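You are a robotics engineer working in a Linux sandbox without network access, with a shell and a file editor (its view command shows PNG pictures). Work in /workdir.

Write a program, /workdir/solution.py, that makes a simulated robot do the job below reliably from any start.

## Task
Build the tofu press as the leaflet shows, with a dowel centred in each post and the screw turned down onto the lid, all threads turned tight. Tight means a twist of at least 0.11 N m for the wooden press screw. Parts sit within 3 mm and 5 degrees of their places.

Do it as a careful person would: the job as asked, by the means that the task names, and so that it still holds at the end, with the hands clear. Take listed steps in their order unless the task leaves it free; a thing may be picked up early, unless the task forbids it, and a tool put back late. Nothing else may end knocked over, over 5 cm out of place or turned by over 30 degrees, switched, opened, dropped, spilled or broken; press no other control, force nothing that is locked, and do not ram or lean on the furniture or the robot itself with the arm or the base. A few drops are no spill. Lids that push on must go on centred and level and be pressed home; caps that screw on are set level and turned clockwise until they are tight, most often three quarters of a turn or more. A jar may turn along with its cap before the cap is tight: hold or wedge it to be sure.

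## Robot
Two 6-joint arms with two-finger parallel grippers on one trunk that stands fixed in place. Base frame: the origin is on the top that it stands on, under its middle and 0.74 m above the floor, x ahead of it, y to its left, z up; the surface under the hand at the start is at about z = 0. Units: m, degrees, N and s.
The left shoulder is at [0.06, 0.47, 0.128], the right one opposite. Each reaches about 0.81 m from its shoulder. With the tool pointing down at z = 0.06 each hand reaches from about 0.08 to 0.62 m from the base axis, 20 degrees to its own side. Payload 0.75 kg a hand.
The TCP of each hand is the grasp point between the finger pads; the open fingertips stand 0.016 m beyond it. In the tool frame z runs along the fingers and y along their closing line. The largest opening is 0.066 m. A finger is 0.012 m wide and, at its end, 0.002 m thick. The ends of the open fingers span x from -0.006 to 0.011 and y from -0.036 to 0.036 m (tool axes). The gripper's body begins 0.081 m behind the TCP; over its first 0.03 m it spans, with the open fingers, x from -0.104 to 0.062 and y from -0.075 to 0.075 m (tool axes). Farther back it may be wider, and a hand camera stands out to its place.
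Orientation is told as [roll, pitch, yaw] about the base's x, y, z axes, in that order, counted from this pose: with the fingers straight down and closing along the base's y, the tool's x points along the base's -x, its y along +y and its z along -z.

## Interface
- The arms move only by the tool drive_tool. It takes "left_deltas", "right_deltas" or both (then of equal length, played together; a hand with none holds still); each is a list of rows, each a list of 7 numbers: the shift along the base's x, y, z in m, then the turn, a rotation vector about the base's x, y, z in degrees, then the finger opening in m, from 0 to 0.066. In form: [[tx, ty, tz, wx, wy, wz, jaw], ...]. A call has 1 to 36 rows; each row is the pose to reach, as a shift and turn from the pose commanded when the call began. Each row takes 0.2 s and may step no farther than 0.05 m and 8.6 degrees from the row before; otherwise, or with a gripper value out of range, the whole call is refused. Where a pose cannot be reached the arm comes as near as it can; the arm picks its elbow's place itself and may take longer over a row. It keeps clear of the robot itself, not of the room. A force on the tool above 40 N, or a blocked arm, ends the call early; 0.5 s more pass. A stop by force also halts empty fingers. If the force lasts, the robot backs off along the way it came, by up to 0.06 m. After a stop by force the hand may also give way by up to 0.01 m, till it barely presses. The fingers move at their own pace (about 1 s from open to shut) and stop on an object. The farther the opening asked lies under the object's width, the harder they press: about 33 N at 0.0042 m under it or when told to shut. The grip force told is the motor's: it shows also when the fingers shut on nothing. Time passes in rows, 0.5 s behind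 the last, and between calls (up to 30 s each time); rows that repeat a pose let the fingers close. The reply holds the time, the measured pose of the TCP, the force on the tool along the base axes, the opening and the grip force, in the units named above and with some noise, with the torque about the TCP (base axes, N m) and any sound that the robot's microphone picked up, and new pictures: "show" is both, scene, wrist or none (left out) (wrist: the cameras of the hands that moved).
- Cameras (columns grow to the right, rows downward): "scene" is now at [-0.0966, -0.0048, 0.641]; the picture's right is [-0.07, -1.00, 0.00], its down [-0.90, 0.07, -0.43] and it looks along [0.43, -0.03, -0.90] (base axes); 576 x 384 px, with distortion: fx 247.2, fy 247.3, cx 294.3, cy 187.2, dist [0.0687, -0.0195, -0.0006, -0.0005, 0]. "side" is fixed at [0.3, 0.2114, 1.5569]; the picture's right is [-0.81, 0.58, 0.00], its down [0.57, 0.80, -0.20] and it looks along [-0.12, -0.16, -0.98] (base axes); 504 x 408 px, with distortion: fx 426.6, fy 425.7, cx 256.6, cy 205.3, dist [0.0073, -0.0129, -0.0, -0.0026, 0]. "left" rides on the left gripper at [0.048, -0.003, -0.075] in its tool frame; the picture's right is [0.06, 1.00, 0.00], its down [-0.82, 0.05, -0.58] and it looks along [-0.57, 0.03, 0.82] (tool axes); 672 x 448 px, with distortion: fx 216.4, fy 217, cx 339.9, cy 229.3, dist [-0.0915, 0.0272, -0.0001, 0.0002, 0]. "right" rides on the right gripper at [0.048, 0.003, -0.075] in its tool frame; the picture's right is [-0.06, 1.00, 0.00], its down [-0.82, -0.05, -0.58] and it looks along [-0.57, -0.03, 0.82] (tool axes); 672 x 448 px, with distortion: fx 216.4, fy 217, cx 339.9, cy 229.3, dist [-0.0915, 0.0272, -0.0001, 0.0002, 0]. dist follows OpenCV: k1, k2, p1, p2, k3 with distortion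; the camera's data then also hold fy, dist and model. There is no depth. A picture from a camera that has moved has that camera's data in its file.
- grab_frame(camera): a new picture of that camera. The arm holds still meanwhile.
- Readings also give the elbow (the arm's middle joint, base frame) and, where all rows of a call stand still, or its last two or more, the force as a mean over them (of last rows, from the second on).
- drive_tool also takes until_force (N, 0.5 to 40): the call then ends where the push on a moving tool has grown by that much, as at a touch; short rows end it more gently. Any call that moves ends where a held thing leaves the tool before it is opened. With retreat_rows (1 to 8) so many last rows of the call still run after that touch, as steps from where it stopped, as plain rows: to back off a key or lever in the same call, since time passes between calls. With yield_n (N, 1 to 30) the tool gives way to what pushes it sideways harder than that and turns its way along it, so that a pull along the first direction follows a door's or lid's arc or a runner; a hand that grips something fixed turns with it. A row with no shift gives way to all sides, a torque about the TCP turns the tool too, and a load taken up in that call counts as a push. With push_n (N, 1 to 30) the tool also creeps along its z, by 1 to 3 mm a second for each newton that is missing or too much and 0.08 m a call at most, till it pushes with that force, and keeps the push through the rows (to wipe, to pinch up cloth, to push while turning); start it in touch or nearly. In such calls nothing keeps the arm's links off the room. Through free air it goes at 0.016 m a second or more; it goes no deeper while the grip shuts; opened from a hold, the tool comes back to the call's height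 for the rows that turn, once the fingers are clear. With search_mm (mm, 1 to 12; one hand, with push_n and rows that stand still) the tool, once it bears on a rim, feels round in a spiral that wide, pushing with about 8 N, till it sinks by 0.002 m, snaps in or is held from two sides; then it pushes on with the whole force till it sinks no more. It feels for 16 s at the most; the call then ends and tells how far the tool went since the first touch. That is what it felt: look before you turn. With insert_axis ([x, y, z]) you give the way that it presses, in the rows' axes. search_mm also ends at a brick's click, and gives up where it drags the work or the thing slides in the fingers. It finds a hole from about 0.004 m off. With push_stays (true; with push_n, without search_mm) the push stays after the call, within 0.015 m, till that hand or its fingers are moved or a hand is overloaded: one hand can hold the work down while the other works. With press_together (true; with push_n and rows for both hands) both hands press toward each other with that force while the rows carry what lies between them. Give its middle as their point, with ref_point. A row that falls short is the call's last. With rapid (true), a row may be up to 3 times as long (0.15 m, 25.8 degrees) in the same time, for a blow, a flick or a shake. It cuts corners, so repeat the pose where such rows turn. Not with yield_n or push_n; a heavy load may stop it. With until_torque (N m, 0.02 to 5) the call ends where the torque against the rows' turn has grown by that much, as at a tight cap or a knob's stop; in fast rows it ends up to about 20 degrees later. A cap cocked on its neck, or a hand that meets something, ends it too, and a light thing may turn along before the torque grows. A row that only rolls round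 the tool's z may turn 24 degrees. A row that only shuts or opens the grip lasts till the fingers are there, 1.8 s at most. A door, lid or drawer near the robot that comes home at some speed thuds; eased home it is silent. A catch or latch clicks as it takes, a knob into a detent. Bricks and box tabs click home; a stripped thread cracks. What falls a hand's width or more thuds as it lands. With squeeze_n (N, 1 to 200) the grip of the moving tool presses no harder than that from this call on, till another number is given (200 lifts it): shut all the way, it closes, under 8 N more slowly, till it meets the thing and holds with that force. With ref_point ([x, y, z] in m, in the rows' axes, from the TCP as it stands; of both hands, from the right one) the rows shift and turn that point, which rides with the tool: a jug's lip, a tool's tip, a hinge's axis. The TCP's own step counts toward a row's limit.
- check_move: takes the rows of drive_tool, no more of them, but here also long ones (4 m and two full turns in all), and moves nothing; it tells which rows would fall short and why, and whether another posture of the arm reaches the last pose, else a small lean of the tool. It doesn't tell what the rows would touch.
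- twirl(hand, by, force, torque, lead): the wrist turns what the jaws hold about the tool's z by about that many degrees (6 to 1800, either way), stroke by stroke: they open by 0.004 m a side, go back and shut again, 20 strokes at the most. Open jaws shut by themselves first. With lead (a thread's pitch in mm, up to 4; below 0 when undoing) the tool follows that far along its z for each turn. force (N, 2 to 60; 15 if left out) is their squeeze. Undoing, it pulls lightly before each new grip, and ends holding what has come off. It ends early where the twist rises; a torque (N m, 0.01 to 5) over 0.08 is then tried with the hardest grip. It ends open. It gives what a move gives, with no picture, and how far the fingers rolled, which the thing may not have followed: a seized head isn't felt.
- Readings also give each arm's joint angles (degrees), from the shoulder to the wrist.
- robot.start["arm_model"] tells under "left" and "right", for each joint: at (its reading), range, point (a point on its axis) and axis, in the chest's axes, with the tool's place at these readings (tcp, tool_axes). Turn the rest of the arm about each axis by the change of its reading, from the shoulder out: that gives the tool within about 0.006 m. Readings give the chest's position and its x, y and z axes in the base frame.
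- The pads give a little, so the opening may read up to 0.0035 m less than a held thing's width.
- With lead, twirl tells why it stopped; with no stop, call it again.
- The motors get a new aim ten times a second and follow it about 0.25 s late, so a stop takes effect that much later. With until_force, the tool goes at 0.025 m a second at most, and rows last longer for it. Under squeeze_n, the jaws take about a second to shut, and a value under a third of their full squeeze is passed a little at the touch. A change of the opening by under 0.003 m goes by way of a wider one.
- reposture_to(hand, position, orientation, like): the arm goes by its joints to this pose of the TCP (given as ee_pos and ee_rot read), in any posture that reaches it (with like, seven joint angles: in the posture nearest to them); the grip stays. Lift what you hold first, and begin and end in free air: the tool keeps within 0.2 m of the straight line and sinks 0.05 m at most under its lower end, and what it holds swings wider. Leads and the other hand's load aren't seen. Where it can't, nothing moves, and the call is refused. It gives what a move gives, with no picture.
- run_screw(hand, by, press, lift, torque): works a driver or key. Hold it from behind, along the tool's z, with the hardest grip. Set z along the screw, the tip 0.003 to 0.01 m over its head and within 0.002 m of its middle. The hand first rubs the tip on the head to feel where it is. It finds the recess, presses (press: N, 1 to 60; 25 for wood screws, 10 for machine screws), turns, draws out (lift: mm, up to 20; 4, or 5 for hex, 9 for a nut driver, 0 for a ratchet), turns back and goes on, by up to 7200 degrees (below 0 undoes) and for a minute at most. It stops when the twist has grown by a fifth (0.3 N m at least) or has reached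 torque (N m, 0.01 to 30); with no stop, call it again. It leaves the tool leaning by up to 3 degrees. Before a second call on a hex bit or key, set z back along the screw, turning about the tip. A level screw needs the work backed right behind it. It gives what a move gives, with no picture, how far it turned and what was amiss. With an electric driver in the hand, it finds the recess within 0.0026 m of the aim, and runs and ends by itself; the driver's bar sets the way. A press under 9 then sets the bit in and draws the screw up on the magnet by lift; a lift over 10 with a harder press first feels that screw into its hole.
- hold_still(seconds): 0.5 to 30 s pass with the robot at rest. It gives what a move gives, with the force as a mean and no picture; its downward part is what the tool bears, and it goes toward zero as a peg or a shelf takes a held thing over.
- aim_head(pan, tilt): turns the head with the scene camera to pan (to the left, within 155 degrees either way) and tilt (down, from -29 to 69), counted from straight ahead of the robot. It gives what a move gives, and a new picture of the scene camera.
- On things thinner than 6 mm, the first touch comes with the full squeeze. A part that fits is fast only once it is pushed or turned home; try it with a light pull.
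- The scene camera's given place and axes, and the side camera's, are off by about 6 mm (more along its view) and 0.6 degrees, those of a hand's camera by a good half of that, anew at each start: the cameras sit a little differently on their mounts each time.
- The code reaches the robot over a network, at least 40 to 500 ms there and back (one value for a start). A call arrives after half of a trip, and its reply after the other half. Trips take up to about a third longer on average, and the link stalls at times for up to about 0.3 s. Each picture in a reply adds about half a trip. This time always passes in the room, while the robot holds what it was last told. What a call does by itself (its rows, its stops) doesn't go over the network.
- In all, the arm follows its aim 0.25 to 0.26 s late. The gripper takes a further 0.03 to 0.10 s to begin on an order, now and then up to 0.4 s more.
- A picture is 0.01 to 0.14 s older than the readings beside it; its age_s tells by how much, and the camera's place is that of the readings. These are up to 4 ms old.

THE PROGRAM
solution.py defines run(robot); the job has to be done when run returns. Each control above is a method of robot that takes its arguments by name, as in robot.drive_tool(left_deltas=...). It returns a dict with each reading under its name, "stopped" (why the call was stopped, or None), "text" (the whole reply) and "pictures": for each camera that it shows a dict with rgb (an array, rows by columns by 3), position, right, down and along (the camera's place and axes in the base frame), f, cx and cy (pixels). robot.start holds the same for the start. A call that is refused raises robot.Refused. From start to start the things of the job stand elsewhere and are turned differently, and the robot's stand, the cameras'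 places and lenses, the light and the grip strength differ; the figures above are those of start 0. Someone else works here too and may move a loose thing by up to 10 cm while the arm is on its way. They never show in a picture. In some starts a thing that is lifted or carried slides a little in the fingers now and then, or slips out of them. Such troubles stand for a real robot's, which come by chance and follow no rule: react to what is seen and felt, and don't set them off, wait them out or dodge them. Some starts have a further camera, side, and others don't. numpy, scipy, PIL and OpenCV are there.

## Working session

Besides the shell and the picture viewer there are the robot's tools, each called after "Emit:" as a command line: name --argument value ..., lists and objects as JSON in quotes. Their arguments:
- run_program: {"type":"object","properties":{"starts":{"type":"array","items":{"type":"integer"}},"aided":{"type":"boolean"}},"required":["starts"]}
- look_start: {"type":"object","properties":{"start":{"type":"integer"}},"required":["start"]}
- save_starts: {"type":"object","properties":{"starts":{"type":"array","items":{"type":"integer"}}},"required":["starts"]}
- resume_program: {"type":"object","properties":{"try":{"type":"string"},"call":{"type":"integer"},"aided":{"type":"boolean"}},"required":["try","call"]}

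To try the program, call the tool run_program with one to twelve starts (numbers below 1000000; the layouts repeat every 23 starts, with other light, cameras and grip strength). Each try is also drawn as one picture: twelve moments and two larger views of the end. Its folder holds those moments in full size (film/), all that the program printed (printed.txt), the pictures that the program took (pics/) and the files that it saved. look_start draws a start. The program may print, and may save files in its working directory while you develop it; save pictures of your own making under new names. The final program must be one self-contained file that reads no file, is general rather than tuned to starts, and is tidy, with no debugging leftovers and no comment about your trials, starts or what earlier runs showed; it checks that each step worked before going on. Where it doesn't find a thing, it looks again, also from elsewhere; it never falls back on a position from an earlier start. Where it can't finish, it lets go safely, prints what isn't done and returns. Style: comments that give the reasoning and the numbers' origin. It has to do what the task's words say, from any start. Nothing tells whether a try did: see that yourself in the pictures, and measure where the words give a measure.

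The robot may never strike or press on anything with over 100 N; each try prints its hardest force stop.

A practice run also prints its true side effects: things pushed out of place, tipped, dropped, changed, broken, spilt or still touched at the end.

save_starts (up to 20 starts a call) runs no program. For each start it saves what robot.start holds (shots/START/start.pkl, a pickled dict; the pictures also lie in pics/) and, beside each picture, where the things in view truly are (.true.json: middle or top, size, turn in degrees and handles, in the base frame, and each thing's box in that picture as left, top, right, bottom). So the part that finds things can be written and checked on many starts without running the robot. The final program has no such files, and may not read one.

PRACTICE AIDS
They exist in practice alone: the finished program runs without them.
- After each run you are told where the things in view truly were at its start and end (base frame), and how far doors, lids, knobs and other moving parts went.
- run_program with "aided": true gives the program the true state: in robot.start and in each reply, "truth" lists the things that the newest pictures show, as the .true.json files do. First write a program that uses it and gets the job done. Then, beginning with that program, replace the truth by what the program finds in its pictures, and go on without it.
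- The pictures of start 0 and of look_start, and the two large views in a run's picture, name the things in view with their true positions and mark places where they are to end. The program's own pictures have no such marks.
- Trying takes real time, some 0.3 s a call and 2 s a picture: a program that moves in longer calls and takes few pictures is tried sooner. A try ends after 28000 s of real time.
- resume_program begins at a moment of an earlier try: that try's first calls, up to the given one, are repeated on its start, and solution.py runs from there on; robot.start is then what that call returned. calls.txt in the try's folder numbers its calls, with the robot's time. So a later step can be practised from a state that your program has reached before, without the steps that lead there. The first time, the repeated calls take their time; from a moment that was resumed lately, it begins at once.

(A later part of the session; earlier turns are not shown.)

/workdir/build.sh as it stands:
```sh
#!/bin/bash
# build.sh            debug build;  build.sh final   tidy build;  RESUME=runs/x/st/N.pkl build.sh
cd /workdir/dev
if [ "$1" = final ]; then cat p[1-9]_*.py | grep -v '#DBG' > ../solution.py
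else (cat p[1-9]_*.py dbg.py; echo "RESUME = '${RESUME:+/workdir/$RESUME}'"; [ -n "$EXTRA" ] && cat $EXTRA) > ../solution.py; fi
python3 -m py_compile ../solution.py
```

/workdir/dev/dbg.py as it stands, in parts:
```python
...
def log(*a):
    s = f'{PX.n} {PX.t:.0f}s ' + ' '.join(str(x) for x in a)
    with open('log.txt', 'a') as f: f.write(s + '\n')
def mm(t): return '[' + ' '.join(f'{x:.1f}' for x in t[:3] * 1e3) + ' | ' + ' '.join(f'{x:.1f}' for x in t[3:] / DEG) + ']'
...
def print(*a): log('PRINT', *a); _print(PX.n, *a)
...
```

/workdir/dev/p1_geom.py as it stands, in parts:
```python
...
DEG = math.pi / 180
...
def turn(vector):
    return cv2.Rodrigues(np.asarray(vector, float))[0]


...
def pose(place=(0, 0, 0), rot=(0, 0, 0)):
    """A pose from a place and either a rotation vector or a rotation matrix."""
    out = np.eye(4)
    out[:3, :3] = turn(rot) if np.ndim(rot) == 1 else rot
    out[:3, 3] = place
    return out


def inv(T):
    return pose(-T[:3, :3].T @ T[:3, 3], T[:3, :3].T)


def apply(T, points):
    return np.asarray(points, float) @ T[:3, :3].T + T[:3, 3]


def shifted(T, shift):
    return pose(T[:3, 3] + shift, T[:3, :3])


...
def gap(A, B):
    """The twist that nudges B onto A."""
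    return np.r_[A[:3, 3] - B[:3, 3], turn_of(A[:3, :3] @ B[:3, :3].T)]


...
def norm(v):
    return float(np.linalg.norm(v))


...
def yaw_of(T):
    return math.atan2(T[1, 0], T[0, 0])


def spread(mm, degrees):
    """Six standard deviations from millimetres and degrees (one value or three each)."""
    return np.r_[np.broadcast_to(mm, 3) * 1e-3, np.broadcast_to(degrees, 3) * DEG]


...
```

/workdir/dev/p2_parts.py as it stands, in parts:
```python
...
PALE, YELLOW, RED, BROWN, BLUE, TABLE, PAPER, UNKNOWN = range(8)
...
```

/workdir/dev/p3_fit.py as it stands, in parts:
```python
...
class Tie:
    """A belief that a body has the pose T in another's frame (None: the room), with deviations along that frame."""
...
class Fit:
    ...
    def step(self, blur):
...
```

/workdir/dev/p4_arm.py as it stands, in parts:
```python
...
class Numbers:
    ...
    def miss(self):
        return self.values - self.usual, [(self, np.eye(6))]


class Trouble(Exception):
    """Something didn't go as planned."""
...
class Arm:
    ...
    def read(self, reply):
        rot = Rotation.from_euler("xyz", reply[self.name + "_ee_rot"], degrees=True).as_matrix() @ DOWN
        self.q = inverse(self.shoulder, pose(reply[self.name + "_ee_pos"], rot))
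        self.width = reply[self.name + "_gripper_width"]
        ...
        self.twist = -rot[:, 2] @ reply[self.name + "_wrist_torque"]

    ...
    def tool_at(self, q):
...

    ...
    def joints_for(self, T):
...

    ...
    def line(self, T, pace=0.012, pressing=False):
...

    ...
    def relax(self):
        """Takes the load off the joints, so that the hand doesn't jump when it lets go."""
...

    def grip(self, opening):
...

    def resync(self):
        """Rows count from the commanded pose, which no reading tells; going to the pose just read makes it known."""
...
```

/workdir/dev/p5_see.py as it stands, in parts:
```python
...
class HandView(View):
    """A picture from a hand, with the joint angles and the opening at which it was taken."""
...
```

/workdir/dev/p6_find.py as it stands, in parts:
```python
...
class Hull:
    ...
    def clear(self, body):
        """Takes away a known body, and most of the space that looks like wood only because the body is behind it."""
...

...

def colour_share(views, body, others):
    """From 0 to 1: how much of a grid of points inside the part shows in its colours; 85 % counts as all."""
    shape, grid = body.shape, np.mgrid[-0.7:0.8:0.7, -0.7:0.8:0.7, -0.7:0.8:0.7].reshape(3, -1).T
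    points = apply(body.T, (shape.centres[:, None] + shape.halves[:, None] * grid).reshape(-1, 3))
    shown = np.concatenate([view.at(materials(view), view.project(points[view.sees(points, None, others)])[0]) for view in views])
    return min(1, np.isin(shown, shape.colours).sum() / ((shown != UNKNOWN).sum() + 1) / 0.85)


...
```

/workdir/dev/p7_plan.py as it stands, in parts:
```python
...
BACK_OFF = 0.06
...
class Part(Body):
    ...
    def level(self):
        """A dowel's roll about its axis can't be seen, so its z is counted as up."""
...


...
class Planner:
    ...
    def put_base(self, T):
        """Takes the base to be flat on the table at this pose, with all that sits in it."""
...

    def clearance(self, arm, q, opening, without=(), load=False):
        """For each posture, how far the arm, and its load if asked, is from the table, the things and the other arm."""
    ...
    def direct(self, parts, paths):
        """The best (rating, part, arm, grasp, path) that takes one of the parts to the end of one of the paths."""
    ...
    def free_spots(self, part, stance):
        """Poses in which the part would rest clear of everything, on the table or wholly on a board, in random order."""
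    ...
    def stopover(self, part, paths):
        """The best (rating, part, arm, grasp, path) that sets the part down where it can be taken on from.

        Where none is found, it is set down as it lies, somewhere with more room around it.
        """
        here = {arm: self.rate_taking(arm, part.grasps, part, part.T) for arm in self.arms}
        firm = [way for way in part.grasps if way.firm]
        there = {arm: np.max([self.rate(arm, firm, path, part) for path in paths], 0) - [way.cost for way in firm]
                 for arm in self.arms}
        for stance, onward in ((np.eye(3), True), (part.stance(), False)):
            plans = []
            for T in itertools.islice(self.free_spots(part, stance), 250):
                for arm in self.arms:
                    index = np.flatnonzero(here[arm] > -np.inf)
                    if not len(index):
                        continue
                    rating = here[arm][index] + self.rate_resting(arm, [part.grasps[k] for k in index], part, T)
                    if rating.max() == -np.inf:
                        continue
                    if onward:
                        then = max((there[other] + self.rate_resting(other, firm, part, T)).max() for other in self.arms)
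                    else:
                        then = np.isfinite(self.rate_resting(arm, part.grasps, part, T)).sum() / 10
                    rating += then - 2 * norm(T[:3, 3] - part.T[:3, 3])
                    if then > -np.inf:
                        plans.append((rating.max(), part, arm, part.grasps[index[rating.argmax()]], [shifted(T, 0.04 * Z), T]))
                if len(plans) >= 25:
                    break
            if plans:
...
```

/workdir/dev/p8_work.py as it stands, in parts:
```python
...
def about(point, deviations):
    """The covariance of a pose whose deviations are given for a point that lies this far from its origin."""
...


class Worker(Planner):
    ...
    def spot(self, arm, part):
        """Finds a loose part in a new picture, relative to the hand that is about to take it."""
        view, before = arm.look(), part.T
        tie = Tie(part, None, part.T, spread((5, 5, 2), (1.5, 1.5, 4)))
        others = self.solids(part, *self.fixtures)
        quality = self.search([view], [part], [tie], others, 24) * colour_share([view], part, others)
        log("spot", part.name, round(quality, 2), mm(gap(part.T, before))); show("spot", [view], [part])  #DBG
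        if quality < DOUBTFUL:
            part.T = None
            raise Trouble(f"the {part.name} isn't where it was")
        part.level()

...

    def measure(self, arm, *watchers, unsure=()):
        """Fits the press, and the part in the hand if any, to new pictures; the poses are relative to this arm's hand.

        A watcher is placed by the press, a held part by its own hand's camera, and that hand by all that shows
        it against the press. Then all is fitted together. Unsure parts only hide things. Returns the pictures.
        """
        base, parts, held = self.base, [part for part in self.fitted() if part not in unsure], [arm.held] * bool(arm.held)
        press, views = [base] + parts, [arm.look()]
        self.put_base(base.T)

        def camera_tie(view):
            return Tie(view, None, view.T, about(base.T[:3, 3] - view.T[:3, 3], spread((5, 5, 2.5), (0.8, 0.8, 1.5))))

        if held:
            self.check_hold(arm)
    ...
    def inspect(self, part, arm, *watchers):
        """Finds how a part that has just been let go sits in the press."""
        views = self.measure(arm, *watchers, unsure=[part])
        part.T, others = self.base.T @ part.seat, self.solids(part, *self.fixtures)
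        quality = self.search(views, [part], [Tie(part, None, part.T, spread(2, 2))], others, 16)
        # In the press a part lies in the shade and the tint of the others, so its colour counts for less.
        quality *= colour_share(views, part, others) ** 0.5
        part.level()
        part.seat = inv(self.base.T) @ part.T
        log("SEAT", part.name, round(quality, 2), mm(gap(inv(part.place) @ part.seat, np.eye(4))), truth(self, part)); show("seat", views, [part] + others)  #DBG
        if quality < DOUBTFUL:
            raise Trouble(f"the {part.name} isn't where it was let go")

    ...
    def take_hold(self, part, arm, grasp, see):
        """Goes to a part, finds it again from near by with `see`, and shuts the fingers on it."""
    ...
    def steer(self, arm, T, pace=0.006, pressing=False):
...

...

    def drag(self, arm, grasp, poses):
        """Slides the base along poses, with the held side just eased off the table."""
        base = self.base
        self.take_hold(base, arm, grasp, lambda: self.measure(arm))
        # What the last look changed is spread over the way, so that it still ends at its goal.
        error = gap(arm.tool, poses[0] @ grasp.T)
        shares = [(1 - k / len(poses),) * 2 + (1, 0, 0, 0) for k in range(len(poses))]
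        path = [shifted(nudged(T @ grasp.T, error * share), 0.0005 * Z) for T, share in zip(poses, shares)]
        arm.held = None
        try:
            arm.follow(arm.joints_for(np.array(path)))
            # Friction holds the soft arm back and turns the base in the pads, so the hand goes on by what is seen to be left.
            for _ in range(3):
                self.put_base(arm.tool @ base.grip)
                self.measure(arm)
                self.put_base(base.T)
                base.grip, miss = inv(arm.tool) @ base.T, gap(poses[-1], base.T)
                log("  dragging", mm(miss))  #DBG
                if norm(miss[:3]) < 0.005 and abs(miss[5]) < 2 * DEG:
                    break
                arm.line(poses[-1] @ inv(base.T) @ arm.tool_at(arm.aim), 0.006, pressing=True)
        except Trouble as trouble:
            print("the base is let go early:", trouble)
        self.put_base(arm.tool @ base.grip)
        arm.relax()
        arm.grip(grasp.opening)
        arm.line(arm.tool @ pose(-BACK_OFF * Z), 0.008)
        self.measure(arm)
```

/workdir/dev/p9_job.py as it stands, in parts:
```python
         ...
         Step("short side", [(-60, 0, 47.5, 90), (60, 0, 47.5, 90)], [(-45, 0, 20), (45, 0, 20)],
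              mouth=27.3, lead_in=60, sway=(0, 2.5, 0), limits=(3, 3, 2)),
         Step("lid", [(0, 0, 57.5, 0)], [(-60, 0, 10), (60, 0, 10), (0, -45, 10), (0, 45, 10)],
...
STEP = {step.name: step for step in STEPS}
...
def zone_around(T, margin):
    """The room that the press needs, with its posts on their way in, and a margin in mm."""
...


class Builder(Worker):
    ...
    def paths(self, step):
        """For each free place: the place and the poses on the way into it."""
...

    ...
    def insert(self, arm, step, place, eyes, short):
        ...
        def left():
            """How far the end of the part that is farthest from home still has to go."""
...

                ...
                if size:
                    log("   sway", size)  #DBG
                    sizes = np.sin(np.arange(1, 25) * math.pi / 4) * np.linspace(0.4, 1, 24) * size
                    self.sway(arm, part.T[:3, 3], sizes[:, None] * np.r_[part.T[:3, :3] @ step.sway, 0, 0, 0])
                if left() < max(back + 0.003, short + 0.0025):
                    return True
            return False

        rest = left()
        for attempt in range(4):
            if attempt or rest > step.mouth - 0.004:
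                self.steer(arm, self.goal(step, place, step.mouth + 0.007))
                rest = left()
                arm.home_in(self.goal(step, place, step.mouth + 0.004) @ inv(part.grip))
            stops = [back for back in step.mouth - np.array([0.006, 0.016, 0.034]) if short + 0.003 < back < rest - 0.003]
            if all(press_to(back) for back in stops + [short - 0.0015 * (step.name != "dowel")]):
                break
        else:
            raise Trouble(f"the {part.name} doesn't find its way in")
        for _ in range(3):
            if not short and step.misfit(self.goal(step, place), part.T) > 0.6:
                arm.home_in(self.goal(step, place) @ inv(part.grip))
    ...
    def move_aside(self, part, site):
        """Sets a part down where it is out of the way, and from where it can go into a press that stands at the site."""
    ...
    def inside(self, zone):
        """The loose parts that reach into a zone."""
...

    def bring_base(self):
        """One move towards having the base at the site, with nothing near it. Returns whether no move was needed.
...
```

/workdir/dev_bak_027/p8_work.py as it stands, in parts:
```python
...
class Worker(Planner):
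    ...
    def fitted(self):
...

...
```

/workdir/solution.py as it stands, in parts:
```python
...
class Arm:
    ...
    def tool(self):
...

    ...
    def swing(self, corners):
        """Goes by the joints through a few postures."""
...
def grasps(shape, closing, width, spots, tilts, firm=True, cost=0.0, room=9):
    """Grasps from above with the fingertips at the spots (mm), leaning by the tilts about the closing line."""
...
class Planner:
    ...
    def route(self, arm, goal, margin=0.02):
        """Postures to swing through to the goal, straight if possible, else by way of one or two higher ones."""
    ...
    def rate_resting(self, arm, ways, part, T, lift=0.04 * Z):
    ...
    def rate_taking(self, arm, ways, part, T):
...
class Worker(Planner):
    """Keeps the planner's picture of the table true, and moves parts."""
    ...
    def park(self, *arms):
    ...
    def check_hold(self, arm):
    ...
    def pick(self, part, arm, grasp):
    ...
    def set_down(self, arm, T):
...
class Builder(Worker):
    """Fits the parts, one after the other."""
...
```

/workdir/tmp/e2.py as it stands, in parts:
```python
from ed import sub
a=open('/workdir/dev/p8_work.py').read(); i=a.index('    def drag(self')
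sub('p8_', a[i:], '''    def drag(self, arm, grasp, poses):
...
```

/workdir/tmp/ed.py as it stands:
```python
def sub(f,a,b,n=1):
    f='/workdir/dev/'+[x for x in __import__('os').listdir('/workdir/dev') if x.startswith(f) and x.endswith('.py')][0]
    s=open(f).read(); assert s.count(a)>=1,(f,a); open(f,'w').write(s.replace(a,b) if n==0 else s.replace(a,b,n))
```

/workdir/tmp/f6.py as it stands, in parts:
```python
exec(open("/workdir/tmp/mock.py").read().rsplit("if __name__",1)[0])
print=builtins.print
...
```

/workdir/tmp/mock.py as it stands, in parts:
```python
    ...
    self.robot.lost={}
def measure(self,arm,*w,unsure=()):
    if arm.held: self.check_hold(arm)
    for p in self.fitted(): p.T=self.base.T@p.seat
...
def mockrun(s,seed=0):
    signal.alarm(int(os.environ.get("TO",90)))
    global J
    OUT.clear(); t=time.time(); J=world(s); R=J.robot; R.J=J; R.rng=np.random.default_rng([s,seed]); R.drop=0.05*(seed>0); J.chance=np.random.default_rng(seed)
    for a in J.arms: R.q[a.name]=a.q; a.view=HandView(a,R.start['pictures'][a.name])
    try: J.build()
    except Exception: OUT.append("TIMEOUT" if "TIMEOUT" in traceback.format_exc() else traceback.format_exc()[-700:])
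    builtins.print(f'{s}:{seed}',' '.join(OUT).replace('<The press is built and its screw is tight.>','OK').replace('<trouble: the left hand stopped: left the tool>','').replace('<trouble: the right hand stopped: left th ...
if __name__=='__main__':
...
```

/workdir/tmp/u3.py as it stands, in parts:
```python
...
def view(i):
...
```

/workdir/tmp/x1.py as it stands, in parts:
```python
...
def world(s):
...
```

View /workdir/tmp/a.png

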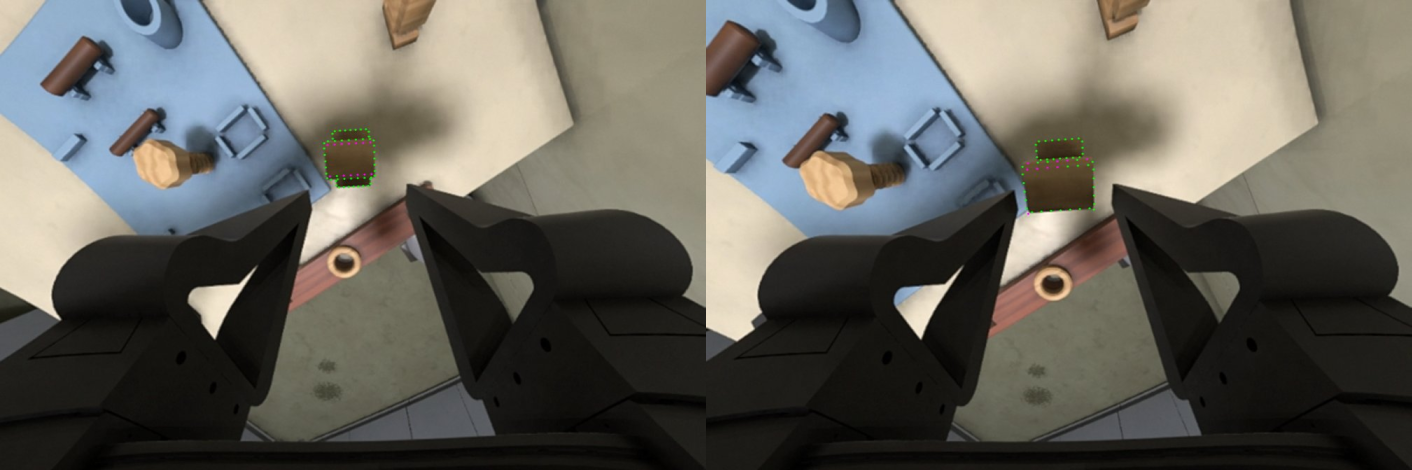

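```bash
cd /workdir/tmp; python3 - <<'E'
from ed import sub
sub('p6_', '''def colour_share(views, body, others):
    """From 0 to 1: how much of a grid of points inside the part shows in its colours; 85 % counts as all."""
''', '''def colour_share(views, body, others, kin=0.0):
    """From 0 to 1: how much of a grid of points inside the part shows in its colours; 85 % counts as all.

    In the shade of a hand or of the press one wood looks like another, so there the other woods count by `kin`.
    """
''')
sub('p6_', '''    return min(1, np.isin(shown, shape.colours).sum() / ((shown != UNKNOWN).sum() + 1) / 0.85)
''', '''    worth = np.where(np.isin(shown, shape.colours), 1, kin * (shown < BLUE))
    return min(1, worth.sum() / ((shown != UNKNOWN).sum() + 1) / 0.85)
''')
sub('p8_', '''others, 24) * colour_share([view], part, others)
''', '''others, 24) * colour_share([view], part, others, 0.7)
''')
sub('p8_', '''        # In the press a part lies in the shade and the tint of the others, so its colour counts for less.
        quality *= colour_share(views, part, others) ** 0.5
''', '''        quality *= colour_share(views, part, others, 0.7)
''')
sub('p7_', '''        Where none is found, it is set down as it lies, somewhere with more room around it.
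''', '''        No hand can turn a part over in one go so near the table, so one that is upside down is first laid on its side.
        Where nothing else is found, it is set down as it lies, somewhere with more room around it.
''')
sub('p7_', '''        for stance, onward in ((np.eye(3), True), (part.stance(), False)):
''', '''        sides = [turn(tip) for tip in part.shape.stances if abs(norm(tip) - math.pi / 2) < 0.3]
        for stance in [np.eye(3), part.stance()] if part.T[2, 2] > -0.7 else sides + [part.stance()]:
''')
sub('p7_', '''                    if onward:
''', '''                    if stance[2, 2] > 0.9:
''')
sub('p8_', '''    def measure(self, arm, *watchers, unsure=()):
''', '''    def measure(self, arm, *watchers, unsure=(), swivel=0):
''')
sub('p8_', '''Unsure parts only hide things. Returns the pictures.
        """
''', '''Unsure parts only hide things. The press may have
        turned about the fingers by `swivel` degrees. Returns the pictures.
        """
''')
sub('p8_', '''            return Tie(view, None, view.T, about(base.T[:3, 3] - view.T[:3, 3], spread((5, 5, 2.5), (0.8, 0.8, 1.5))))
''', '''            doubt = about(base.T[:3, 3] - view.T[:3, 3], spread((5, 5, 2.5), (0.8, 0.8, 1.5)))
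            return Tie(view, None, view.T, doubt + about((arm.tool - view.T)[:3, 3], spread(0, (0, 0, swivel))))
''')
s=open('/workdir/dev/p8_work.py').read(); i=s.index('    def drag(self')
open('/workdir/dev/p8_work.py','w').write(s[:i]+'''    def drag(self, arm, grasp, poses):
        """Slides the base along poses, with the held side just eased off the table.

        Friction holds the soft arm back and twists the base in the pads, by up to 30 degrees. So it goes by stages of
        30 mm or 11 degrees, and the hand goes on by what is seen to be left.
        """
        base, press = self.base, [self.base] + self.fitted()

        def slide(goal):
            T = goal @ inv(base.T) @ arm.tool_at(arm.aim)
            if self.clearance(arm, arm.joints_for(T[None]), arm.width, press)[0] < 0.002:
                raise Trouble("there is no room for the hand")
            arm.line(T, 0.006, pressing=True)
            self.put_base(arm.tool @ base.grip)
            self.measure(arm, swivel=5)
            self.put_base(base.T)
            base.grip, miss = inv(arm.tool) @ base.T, gap(goal, base.T)
            log("  dragging", mm(miss), round(yaw_of(inv(base.grip) @ inv(grasp.T)) / DEG), arm.width)  #DBG
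            return max(norm(miss[:3]) / 0.005, abs(miss[5]) / (2 * DEG))

        self.take_hold(base, arm, grasp, lambda: self.measure(arm))
        self.put_base(base.T)
        arm.held, base.grip, arm.aim = None, inv(arm.tool) @ base.T, arm.joints_for(shifted(arm.tool, 0.0015 * Z))
        try:
            for goal, tolerance in [(T, 2.5) for T in poses[3:-2:3]] + [(poses[-1], 1)]:
                for _ in range(3):
                    if slide(goal) < tolerance:
                        break
        except Trouble as trouble:
            print("the base is let go early:", trouble)
        self.put_base(arm.tool @ base.grip)
        arm.relax()
        arm.grip(grasp.opening)
        arm.line(arm.tool @ pose(-BACK_OFF * Z), 0.008)
        self.measure(arm, swivel=5)
''')
sub('p9_', '''        rest = left()
        for attempt in range(4):
''', '''        rest = left()
        if rest > step.mouth + 0.012:
            # It is lined up before it goes on, as it passes close by other parts on its way to the mouth.
            self.steer(arm, self.goal(step, place, max(rest, step.lead_in)))
        for attempt in range(4):
''')
sub('p9_', "mouth=27.3, lead_in=60", "mouth=27.3, lead_in=63")
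E
sed -n 1,40p ../dev/p1_geom.py | grep -n -A4 "def spread"; grep -n -A6 "def spread" ../dev/p[13]*.py; grep -n "stances" ../dev/p[1-9]*.py; sed -n 70,96p ../dev/dbg.py; cat x1.py | head -40
```

```text
../dev/p1_geom.py:73:def spread(mm, degrees):
../dev/p1_geom.py-74-    """Six standard deviations from millimetres and degrees (one value or three each)."""
../dev/p1_geom.py-75-    return np.r_[np.broadcast_to(mm, 3) * 1e-3, np.broadcast_to(degrees, 3) * DEG]
../dev/p1_geom.py-76-
../dev/p1_geom.py-77-
../dev/p1_geom.py-78-# ---------------------------------------------------------------- shapes
../dev/p1_geom.py-79-
../dev/p1_geom.py:136:    def finish(self, *stances):
../dev/p1_geom.py:138:        self.stances = [np.array([*tip, 0]) * DEG for tip in ((0, 0),) + stances]
../dev/p6_find.py:16:    distances = [cKDTree(line * (1.6, 1)).query(hues * (1.6, 1))[0] for line in lines]
../dev/p6_find.py:17:    return np.array(list(HUES), np.uint8)[np.argmin(distances, 0)]
../dev/p6_find.py:184:        for tip in shape.stances:
../dev/p7_plan.py:315:        sides = [turn(tip) for tip in part.shape.stances if abs(norm(tip) - math.pi / 2) < 0.3]
_print = print
def print(*a): log('PRINT', *a); _print(PX.n, *a)
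def screw_truth(arm):
    if not PX.start.get('truth'): return ''
    if arm.twist > 0.11: arm.look()
    else: return ''
    return [(t['centre'], t['yaw']) for t in PX.last['truth'] if t['name'] in ('wooden press screw', 'tofu press base', 'press beam')]
OVERDO = ()
def overdo(job, arm, idle):
    if PX.start['left_ee_pos'][0] not in OVERDO: return
    for k in range(30):
        arm.wind(2 * DEG, 2 * DEG, PITCH); log('   over', round(arm.command[5] / DEG, 1), round(arm.q[5] / DEG, 1), round(arm.twist - idle, 3), screw_truth(arm))
        if arm.aim[5] > 166 * DEG: break
AFTER = lambda job: None
def run(robot):
    global PX
    PX = Proxy(robot); t0 = time.process_time()
    try:
        if RESUME and robot.start['time_s'] > 1:
            PX.n = int(os.path.basename(RESUME)[:-4]); job, tag, args = restore(RESUME)
            if tag == 'carried': job.fit(*args)
        else: job = Builder(PX)
        job.build(); AFTER(job)
    except Exception:
        print(traceback.format_exc()[-900:])
    log('END cpu', round(time.process_time() - t0))
    _print(*open('log.txt').read().splitlines()[-1:], sep='\n')
exec(open('/workdir/tmp/lib.py').read())
NM={'long mould side':'long side','short mould side':'short side','mould lid':'lid','press post':'post','press beam':'beam','beam dowel':'dowel','wooden press screw':'screw'}
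def world(s):
    P=Planner(Fake(startof(s))); C=pickle.load(open('/workdir/tmp/cal.pkl','rb'))[s]; D=pickle.load(open(f'/workdir/tmp/det{s}.pkl','rb'))
    for a in P.arms: a.mount,a.white,a.offsets.values,a.sag.values=C['arms'][a.name]; a.q=a.joints_for(pose([0.33,0.44*a.side,0.32],DOWN))
    P.base.T=C['base']
    for n,T in D['parts'][1:]:
        if 'dowel' in n: y=T[:3,1]; x=unit(np.cross(y,Z)); T=pose(T[:3,3],np.c_[x,y,np.cross(x,y)])
        next(p for p in P.kinds[NM[n]] if p.T is None).T=T
    for T in D['boards']:
        if T[1,0]>0: T=T@pose(rot=Z*math.pi)
        P.boards.append(Body(T,rack_board_shape() if T[1,3]>0 else cradle_board_shape()))
    P.leaflet=Body(D['leaf'],leaflet_shape()); P.fixtures+=P.boards+[P.leaflet]
    return P
if __name__=='__main__':
  for s in map(int,sys.argv[1:]):
    t=time.time(); P=world(s); t1=time.time(); S=P.choose_site(); print(s,'site',S[:2,3]*1e3,round(yaw_of(S)/DEG),'from',(P.base.T[:2,3]*1e3).round(),round(yaw_of(P.base.T)/DEG),end=' ')
    ways=list(itertools.islice(P.base_ways(S),8))
    if not ways: print('NO WAY'); continue
    bl=[P.in_the_way(w,P.loose(),0.012) for w in ways]; k=int(np.argmin([len(b) for b in bl])); w=ways[k]; print(len(ways),k,[b.name for b in bl[k]],end=' ')
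    for b in bl[k]: b.T=None
    for i in range(4):
        d=P.drag_plan(w)
        if d is None: print('NO DRAG',end=''); break
        print(d[0].name,len(d[2]),'/',len(w),round(d[1].cost,2),end='; '); w=w[len(d[2])-1:]; P.base.T=w[0]
        if len(w)==1: break
    print(round(t1-t,1),round(time.time()-t1,1))
```

```bash
cd /workdir/tmp; sed -i 's/def measure(self,arm,\*w,unsure=()):/def measure(self,arm,*w,unsure=(),swivel=0):/' mock.py; cd ..; ./build.sh; cd tmp; cat > h1.py <<'E'
"""h1.py name tipx,tipy layouts...: a part is put within 10 cm in that stance; can it be brought to a direct plan?"""
exec(open("/workdir/tmp/mock.py").read().rsplit("if __name__",1)[0])
name=sys.argv[1].replace('_',' '); tip=np.array([*map(float,sys.argv[2].split(',')),0])*DEG
for s in map(int,sys.argv[3:]):
    OUT.clear(); t=time.time(); J=world(s); R=J.robot; R.J=J; R.rng=np.random.default_rng(0)
    for a in J.arms: R.q[a.name]=a.q; a.view=HandView(a,R.start['pictures'][a.name]); a.resync()
    signal.alarm(100)
    try:
        for k in range(8):
            if J.bring_base(): break
        OUT.clear(); p=J.kinds[name][0]; T0=p.T; J.kept_free=[]; foot=-apply(pose(rot=turn(tip)),p.shape.points)[:,2].min()
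        p.T=next((T for T in J.free_spots(p,turn(tip)) if 0.05<norm((T-T0)[:2,3])<0.1),None)
        if p.T is None: builtins.print(s,'no spot'); continue
        p.level(); at=(p.T[:3,3]*1e3).round(); J.kept_free=[zone_around(J.base.T,20)]
        for k in range(4):
            plan=J.direct([p],[w for _,w in J.paths(STEP[name])])
            if plan and not J.inside(zone_around(J.base.T,0)): OUT.append(f'OK{plan[0]:.1f}'); break
            J.move_aside(p,J.base.T); OUT.append(str(np.round(p.T[2,:3],1).tolist()))
    except Exception as e: OUT.append(repr(e)[:80])
    builtins.print(name,s,at,' '.join(OUT),sorted(R.hits),f'cpu {time.time()-t:.0f}',flush=True)
E
(timeout 560 python3 h1.py screw 180,0 4 0 1 2 3 5 6 9 > m1.txt 2>&1 &); timeout 500 sh -c 'python3 h1.py long_side 90,0 0 1 2 3; python3 h1.py short_side 90,0 4 5 6 19; python3 h1.py dowel 0,0 7 8 10 11; python3 h1.py post 0,90 12 13 14 16' > m2.txt 2>&1; sleep 20; cat m1.txt m2.txt | tail -30 | cut -c1-200
```

```text
    for a in J.arms: R.q[a.name]=a.q; a.view=HandView(a,R.start['pictures'][a.name]); a.resync()
                                                                                      ~~~~~~~~^^
  File "p4_arm", line 241, in resync
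  File "<string>", line 28, in reposture_to
  File "<string>", line 22, in reply
KeyError: 'right'
Traceback (most recent call last):
  File "/workdir/tmp/h1.py", line 6, in <module>
    for a in J.arms: R.q[a.name]=a.q; a.view=HandView(a,R.start['pictures'][a.name]); a.resync()
                                                                                      ~~~~~~~~^^
  File "p4_arm", line 241, in resync
  File "<string>", line 28, in reposture_to
  File "<string>", line 22, in reply
KeyError: 'right'
Traceback (most recent call last):
  File "/workdir/tmp/h1.py", line 6, in <module>
    for a in J.arms: R.q[a.name]=a.q; a.view=HandView(a,R.start['pictures'][a.name]); a.resync()
                                                                                      ~~~~~~~~^^
  File "p4_arm", line 241, in resync
  File "<string>", line 28, in reposture_to
  File "<string>", line 22, in reply
KeyError: 'right'
Traceback (most recent call last):
  File "/workdir/tmp/h1.py", line 6, in <module>
    for a in J.arms: R.q[a.name]=a.q; a.view=HandView(a,R.start['pictures'][a.name]); a.resync()
                                                                                      ~~~~~~~~^^
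  File "p4_arm", line 241, in resync
  File "<string>", line 28, in reposture_to
  File "<string>", line 22, in reply
KeyError: 'right'
```

```bash
cd /workdir/tmp; sed -i 's/; a.resync()$/\n    for a in J.arms: a.resync()/' h1.py; (timeout 560 python3 h1.py screw 180,0 4 0 1 2 3 5 6 9 > m1.txt 2>&1 &); timeout 500 sh -c 'python3 h1.py long_side 90,0 0 1 2 3; python3 h1.py short_side 90,0 4 5 6 19; python3 h1.py dowel 0,0 7 8 10 11; python3 h1.py post 0,90 12 13 14 16' > m2.txt 2>&1; sleep 20; cat m1.txt m2.txt | tail -26 | cut -c1-200
```

```text
screw 4 [ 346. -509.   39.] via-scR [0.0, -1.0, 0.2] via-scR [0.0, 0.0, 1.0] OK4.5 [] cpu 24
screw 0 [ 386. -361.   49.] via-scR [0.0, 1.0, 0.2] via-scR [0.0, 0.0, 1.0] OK4.5 [] cpu 11
screw 1 [ 584. -480.   39.] via-scR [0.0, -1.0, 0.2] via-scR [0.0, 0.0, 1.0] OK4.5 [] cpu 16
screw 2 [ 363. -389.   49.] via-scR [0.0, -1.0, 0.2] via-scR [0.0, 0.0, 1.0] OK4.5 [] cpu 31
screw 3 [ 152. -289.   39.] via-scR [0.0, 0.0, -1.0] via-scR [0.0, 0.0, -1.0] via-scR [0.0, 0.0, -1.0] via-scR [0.0, 1.0, 0.2] [] cpu 42
screw 5 [ 351. -426.   49.] via-scR [0.0, 1.0, 0.2] via-scR [0.0, 0.0, 1.0] OK4.5 [] cpu 39
screw 6 [ 470. -145.   39.] via-scR [0.0, 1.0, 0.2] via-scR [0.0, 0.0, 1.0] OK4.5 [] cpu 19
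screw 9 [ 552. -388.   39.] via-scR [0.0, 0.0, -1.0] via-scR [0.0, 1.0, 0.2] via-scR [0.0, 0.0, 1.0] OK4.5 [] cpu 19
0 no spot
1 no spot
2 no spot
long side 3 [540. 385.   5.] via-loL [0.0, 0.0, 1.0] OK5.0 [] cpu 20
4 no spot
5 no spot
6 no spot
19 no spot
dowel 7 [ 368. -158.   16.] OK3.1 [] cpu 4
dowel 8 [ 284. -336.   16.] OK3.3 [] cpu 19
dowel 10 [ 314. -340.   16.] OK3.1 [] cpu 5
dowel 11 [ 259. -135.    6.] OK3.2 [] cpu 33
post 12 [ 331. -378.   23.] via-poR [0.0, 0.0, 1.0] OK4.8 [] cpu 16
post 13 [ 538. -371.   13.] via-poR [0.0, 0.0, 1.0] OK4.7 [] cpu 14
post 14 [ 342. -497.   13.] via-poR [0.0, 0.0, 1.0] OK4.8 [] cpu 32
post 16 [ 595. -285.   13.] via-poR [0.0, 0.0, 1.0] OK4.7 [] cpu 8
```

```bash
cd /workdir; cat > dev/sab.py <<'E'

START = int(os.getcwd().split('start')[-1]) if 'start' in os.getcwd() else -1
LAY = {50: [('screw', (80, 0)), ('screw', (180, 0)), ('dowel', (0, 0))], 68: [('long side', (40, 0)), ('short side', (40, 0))]}.get(START, [])
DROP = {55: {'long side': 0, 'beam': 0}, 51: {'short side': 0, 'screw': 0}, 52: {'post': 1, 'dowel': 1}, 48: {'lid': 1, 'beam': 1}, 47: {'long side': 1, 'screw': 1}}.get(START, {})
def lay(job, part, tip):
    here = {arm: job.rate_taking(arm, part.grasps, part, part.T) for arm in job.arms}; plans = []
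    flat = tip == (40, 0); keep = list(job.kept_free)
    for T in itertools.islice(job.free_spots(part, turn(np.array([90 if flat else tip[0], tip[1], 0]) * DEG)), 150):
        if flat:
            rot = T[:3, :3] @ turn(-50 * DEG * X); T = pose([*T[:2, 3], T[2, 3] - 0.005 - apply(pose(rot=rot), part.shape.points)[:, 2].min()], rot)
        for arm in job.arms:
            r = here[arm] + job.rate_resting(arm, part.grasps, part, T) - 4 * norm((T - part.T)[:3, 3])
            if r.max() > -np.inf: plans.append((r.max(), arm, part.grasps[r.argmax()], T))
    _, arm, grasp, T = max(plans, key=lambda p: p[0]); log('LAY', part.name, tip, T[:3, 3] * 1e3)
    job.pick(part, arm, grasp); job.set_down(arm, T); job.park()
_move = Builder.move
def move(self):
    if LAY and self.bring_base():
        name, tip = LAY.pop(0); self.kept_free = [zone_around(self.base.T, 20)]; lay(self, self.kinds[name][0], tip); return False
    return False if LAY else _move(self)
Builder.move = move
_carry = Worker.carry
def carry(self, arm, T):
    if arm.held.name in DROP:
        if DROP.pop(arm.held.name):
            way = [arm.q] + list(self.route(arm, arm.joints_for(T @ inv(arm.held.grip)))); arm.swing([way[0] + 0.4 * (way[1] - way[0])])
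        log('DROP', arm.held.name, arm.tool[:3, 3] * 1e3); arm.grip(arm.grasp.opening); arm.grip(0); self.check_hold(arm)
    _carry(self, arm, T)
Worker.carry = carry
E
EXTRA=sab.py ./build.sh && tail -3 solution.py
```

```text
        log('DROP', arm.held.name, arm.tool[:3, 3] * 1e3); arm.grip(arm.grasp.opening); arm.grip(0); self.check_hold(arm)
    _carry(self, arm, T)
Worker.carry = carry
```

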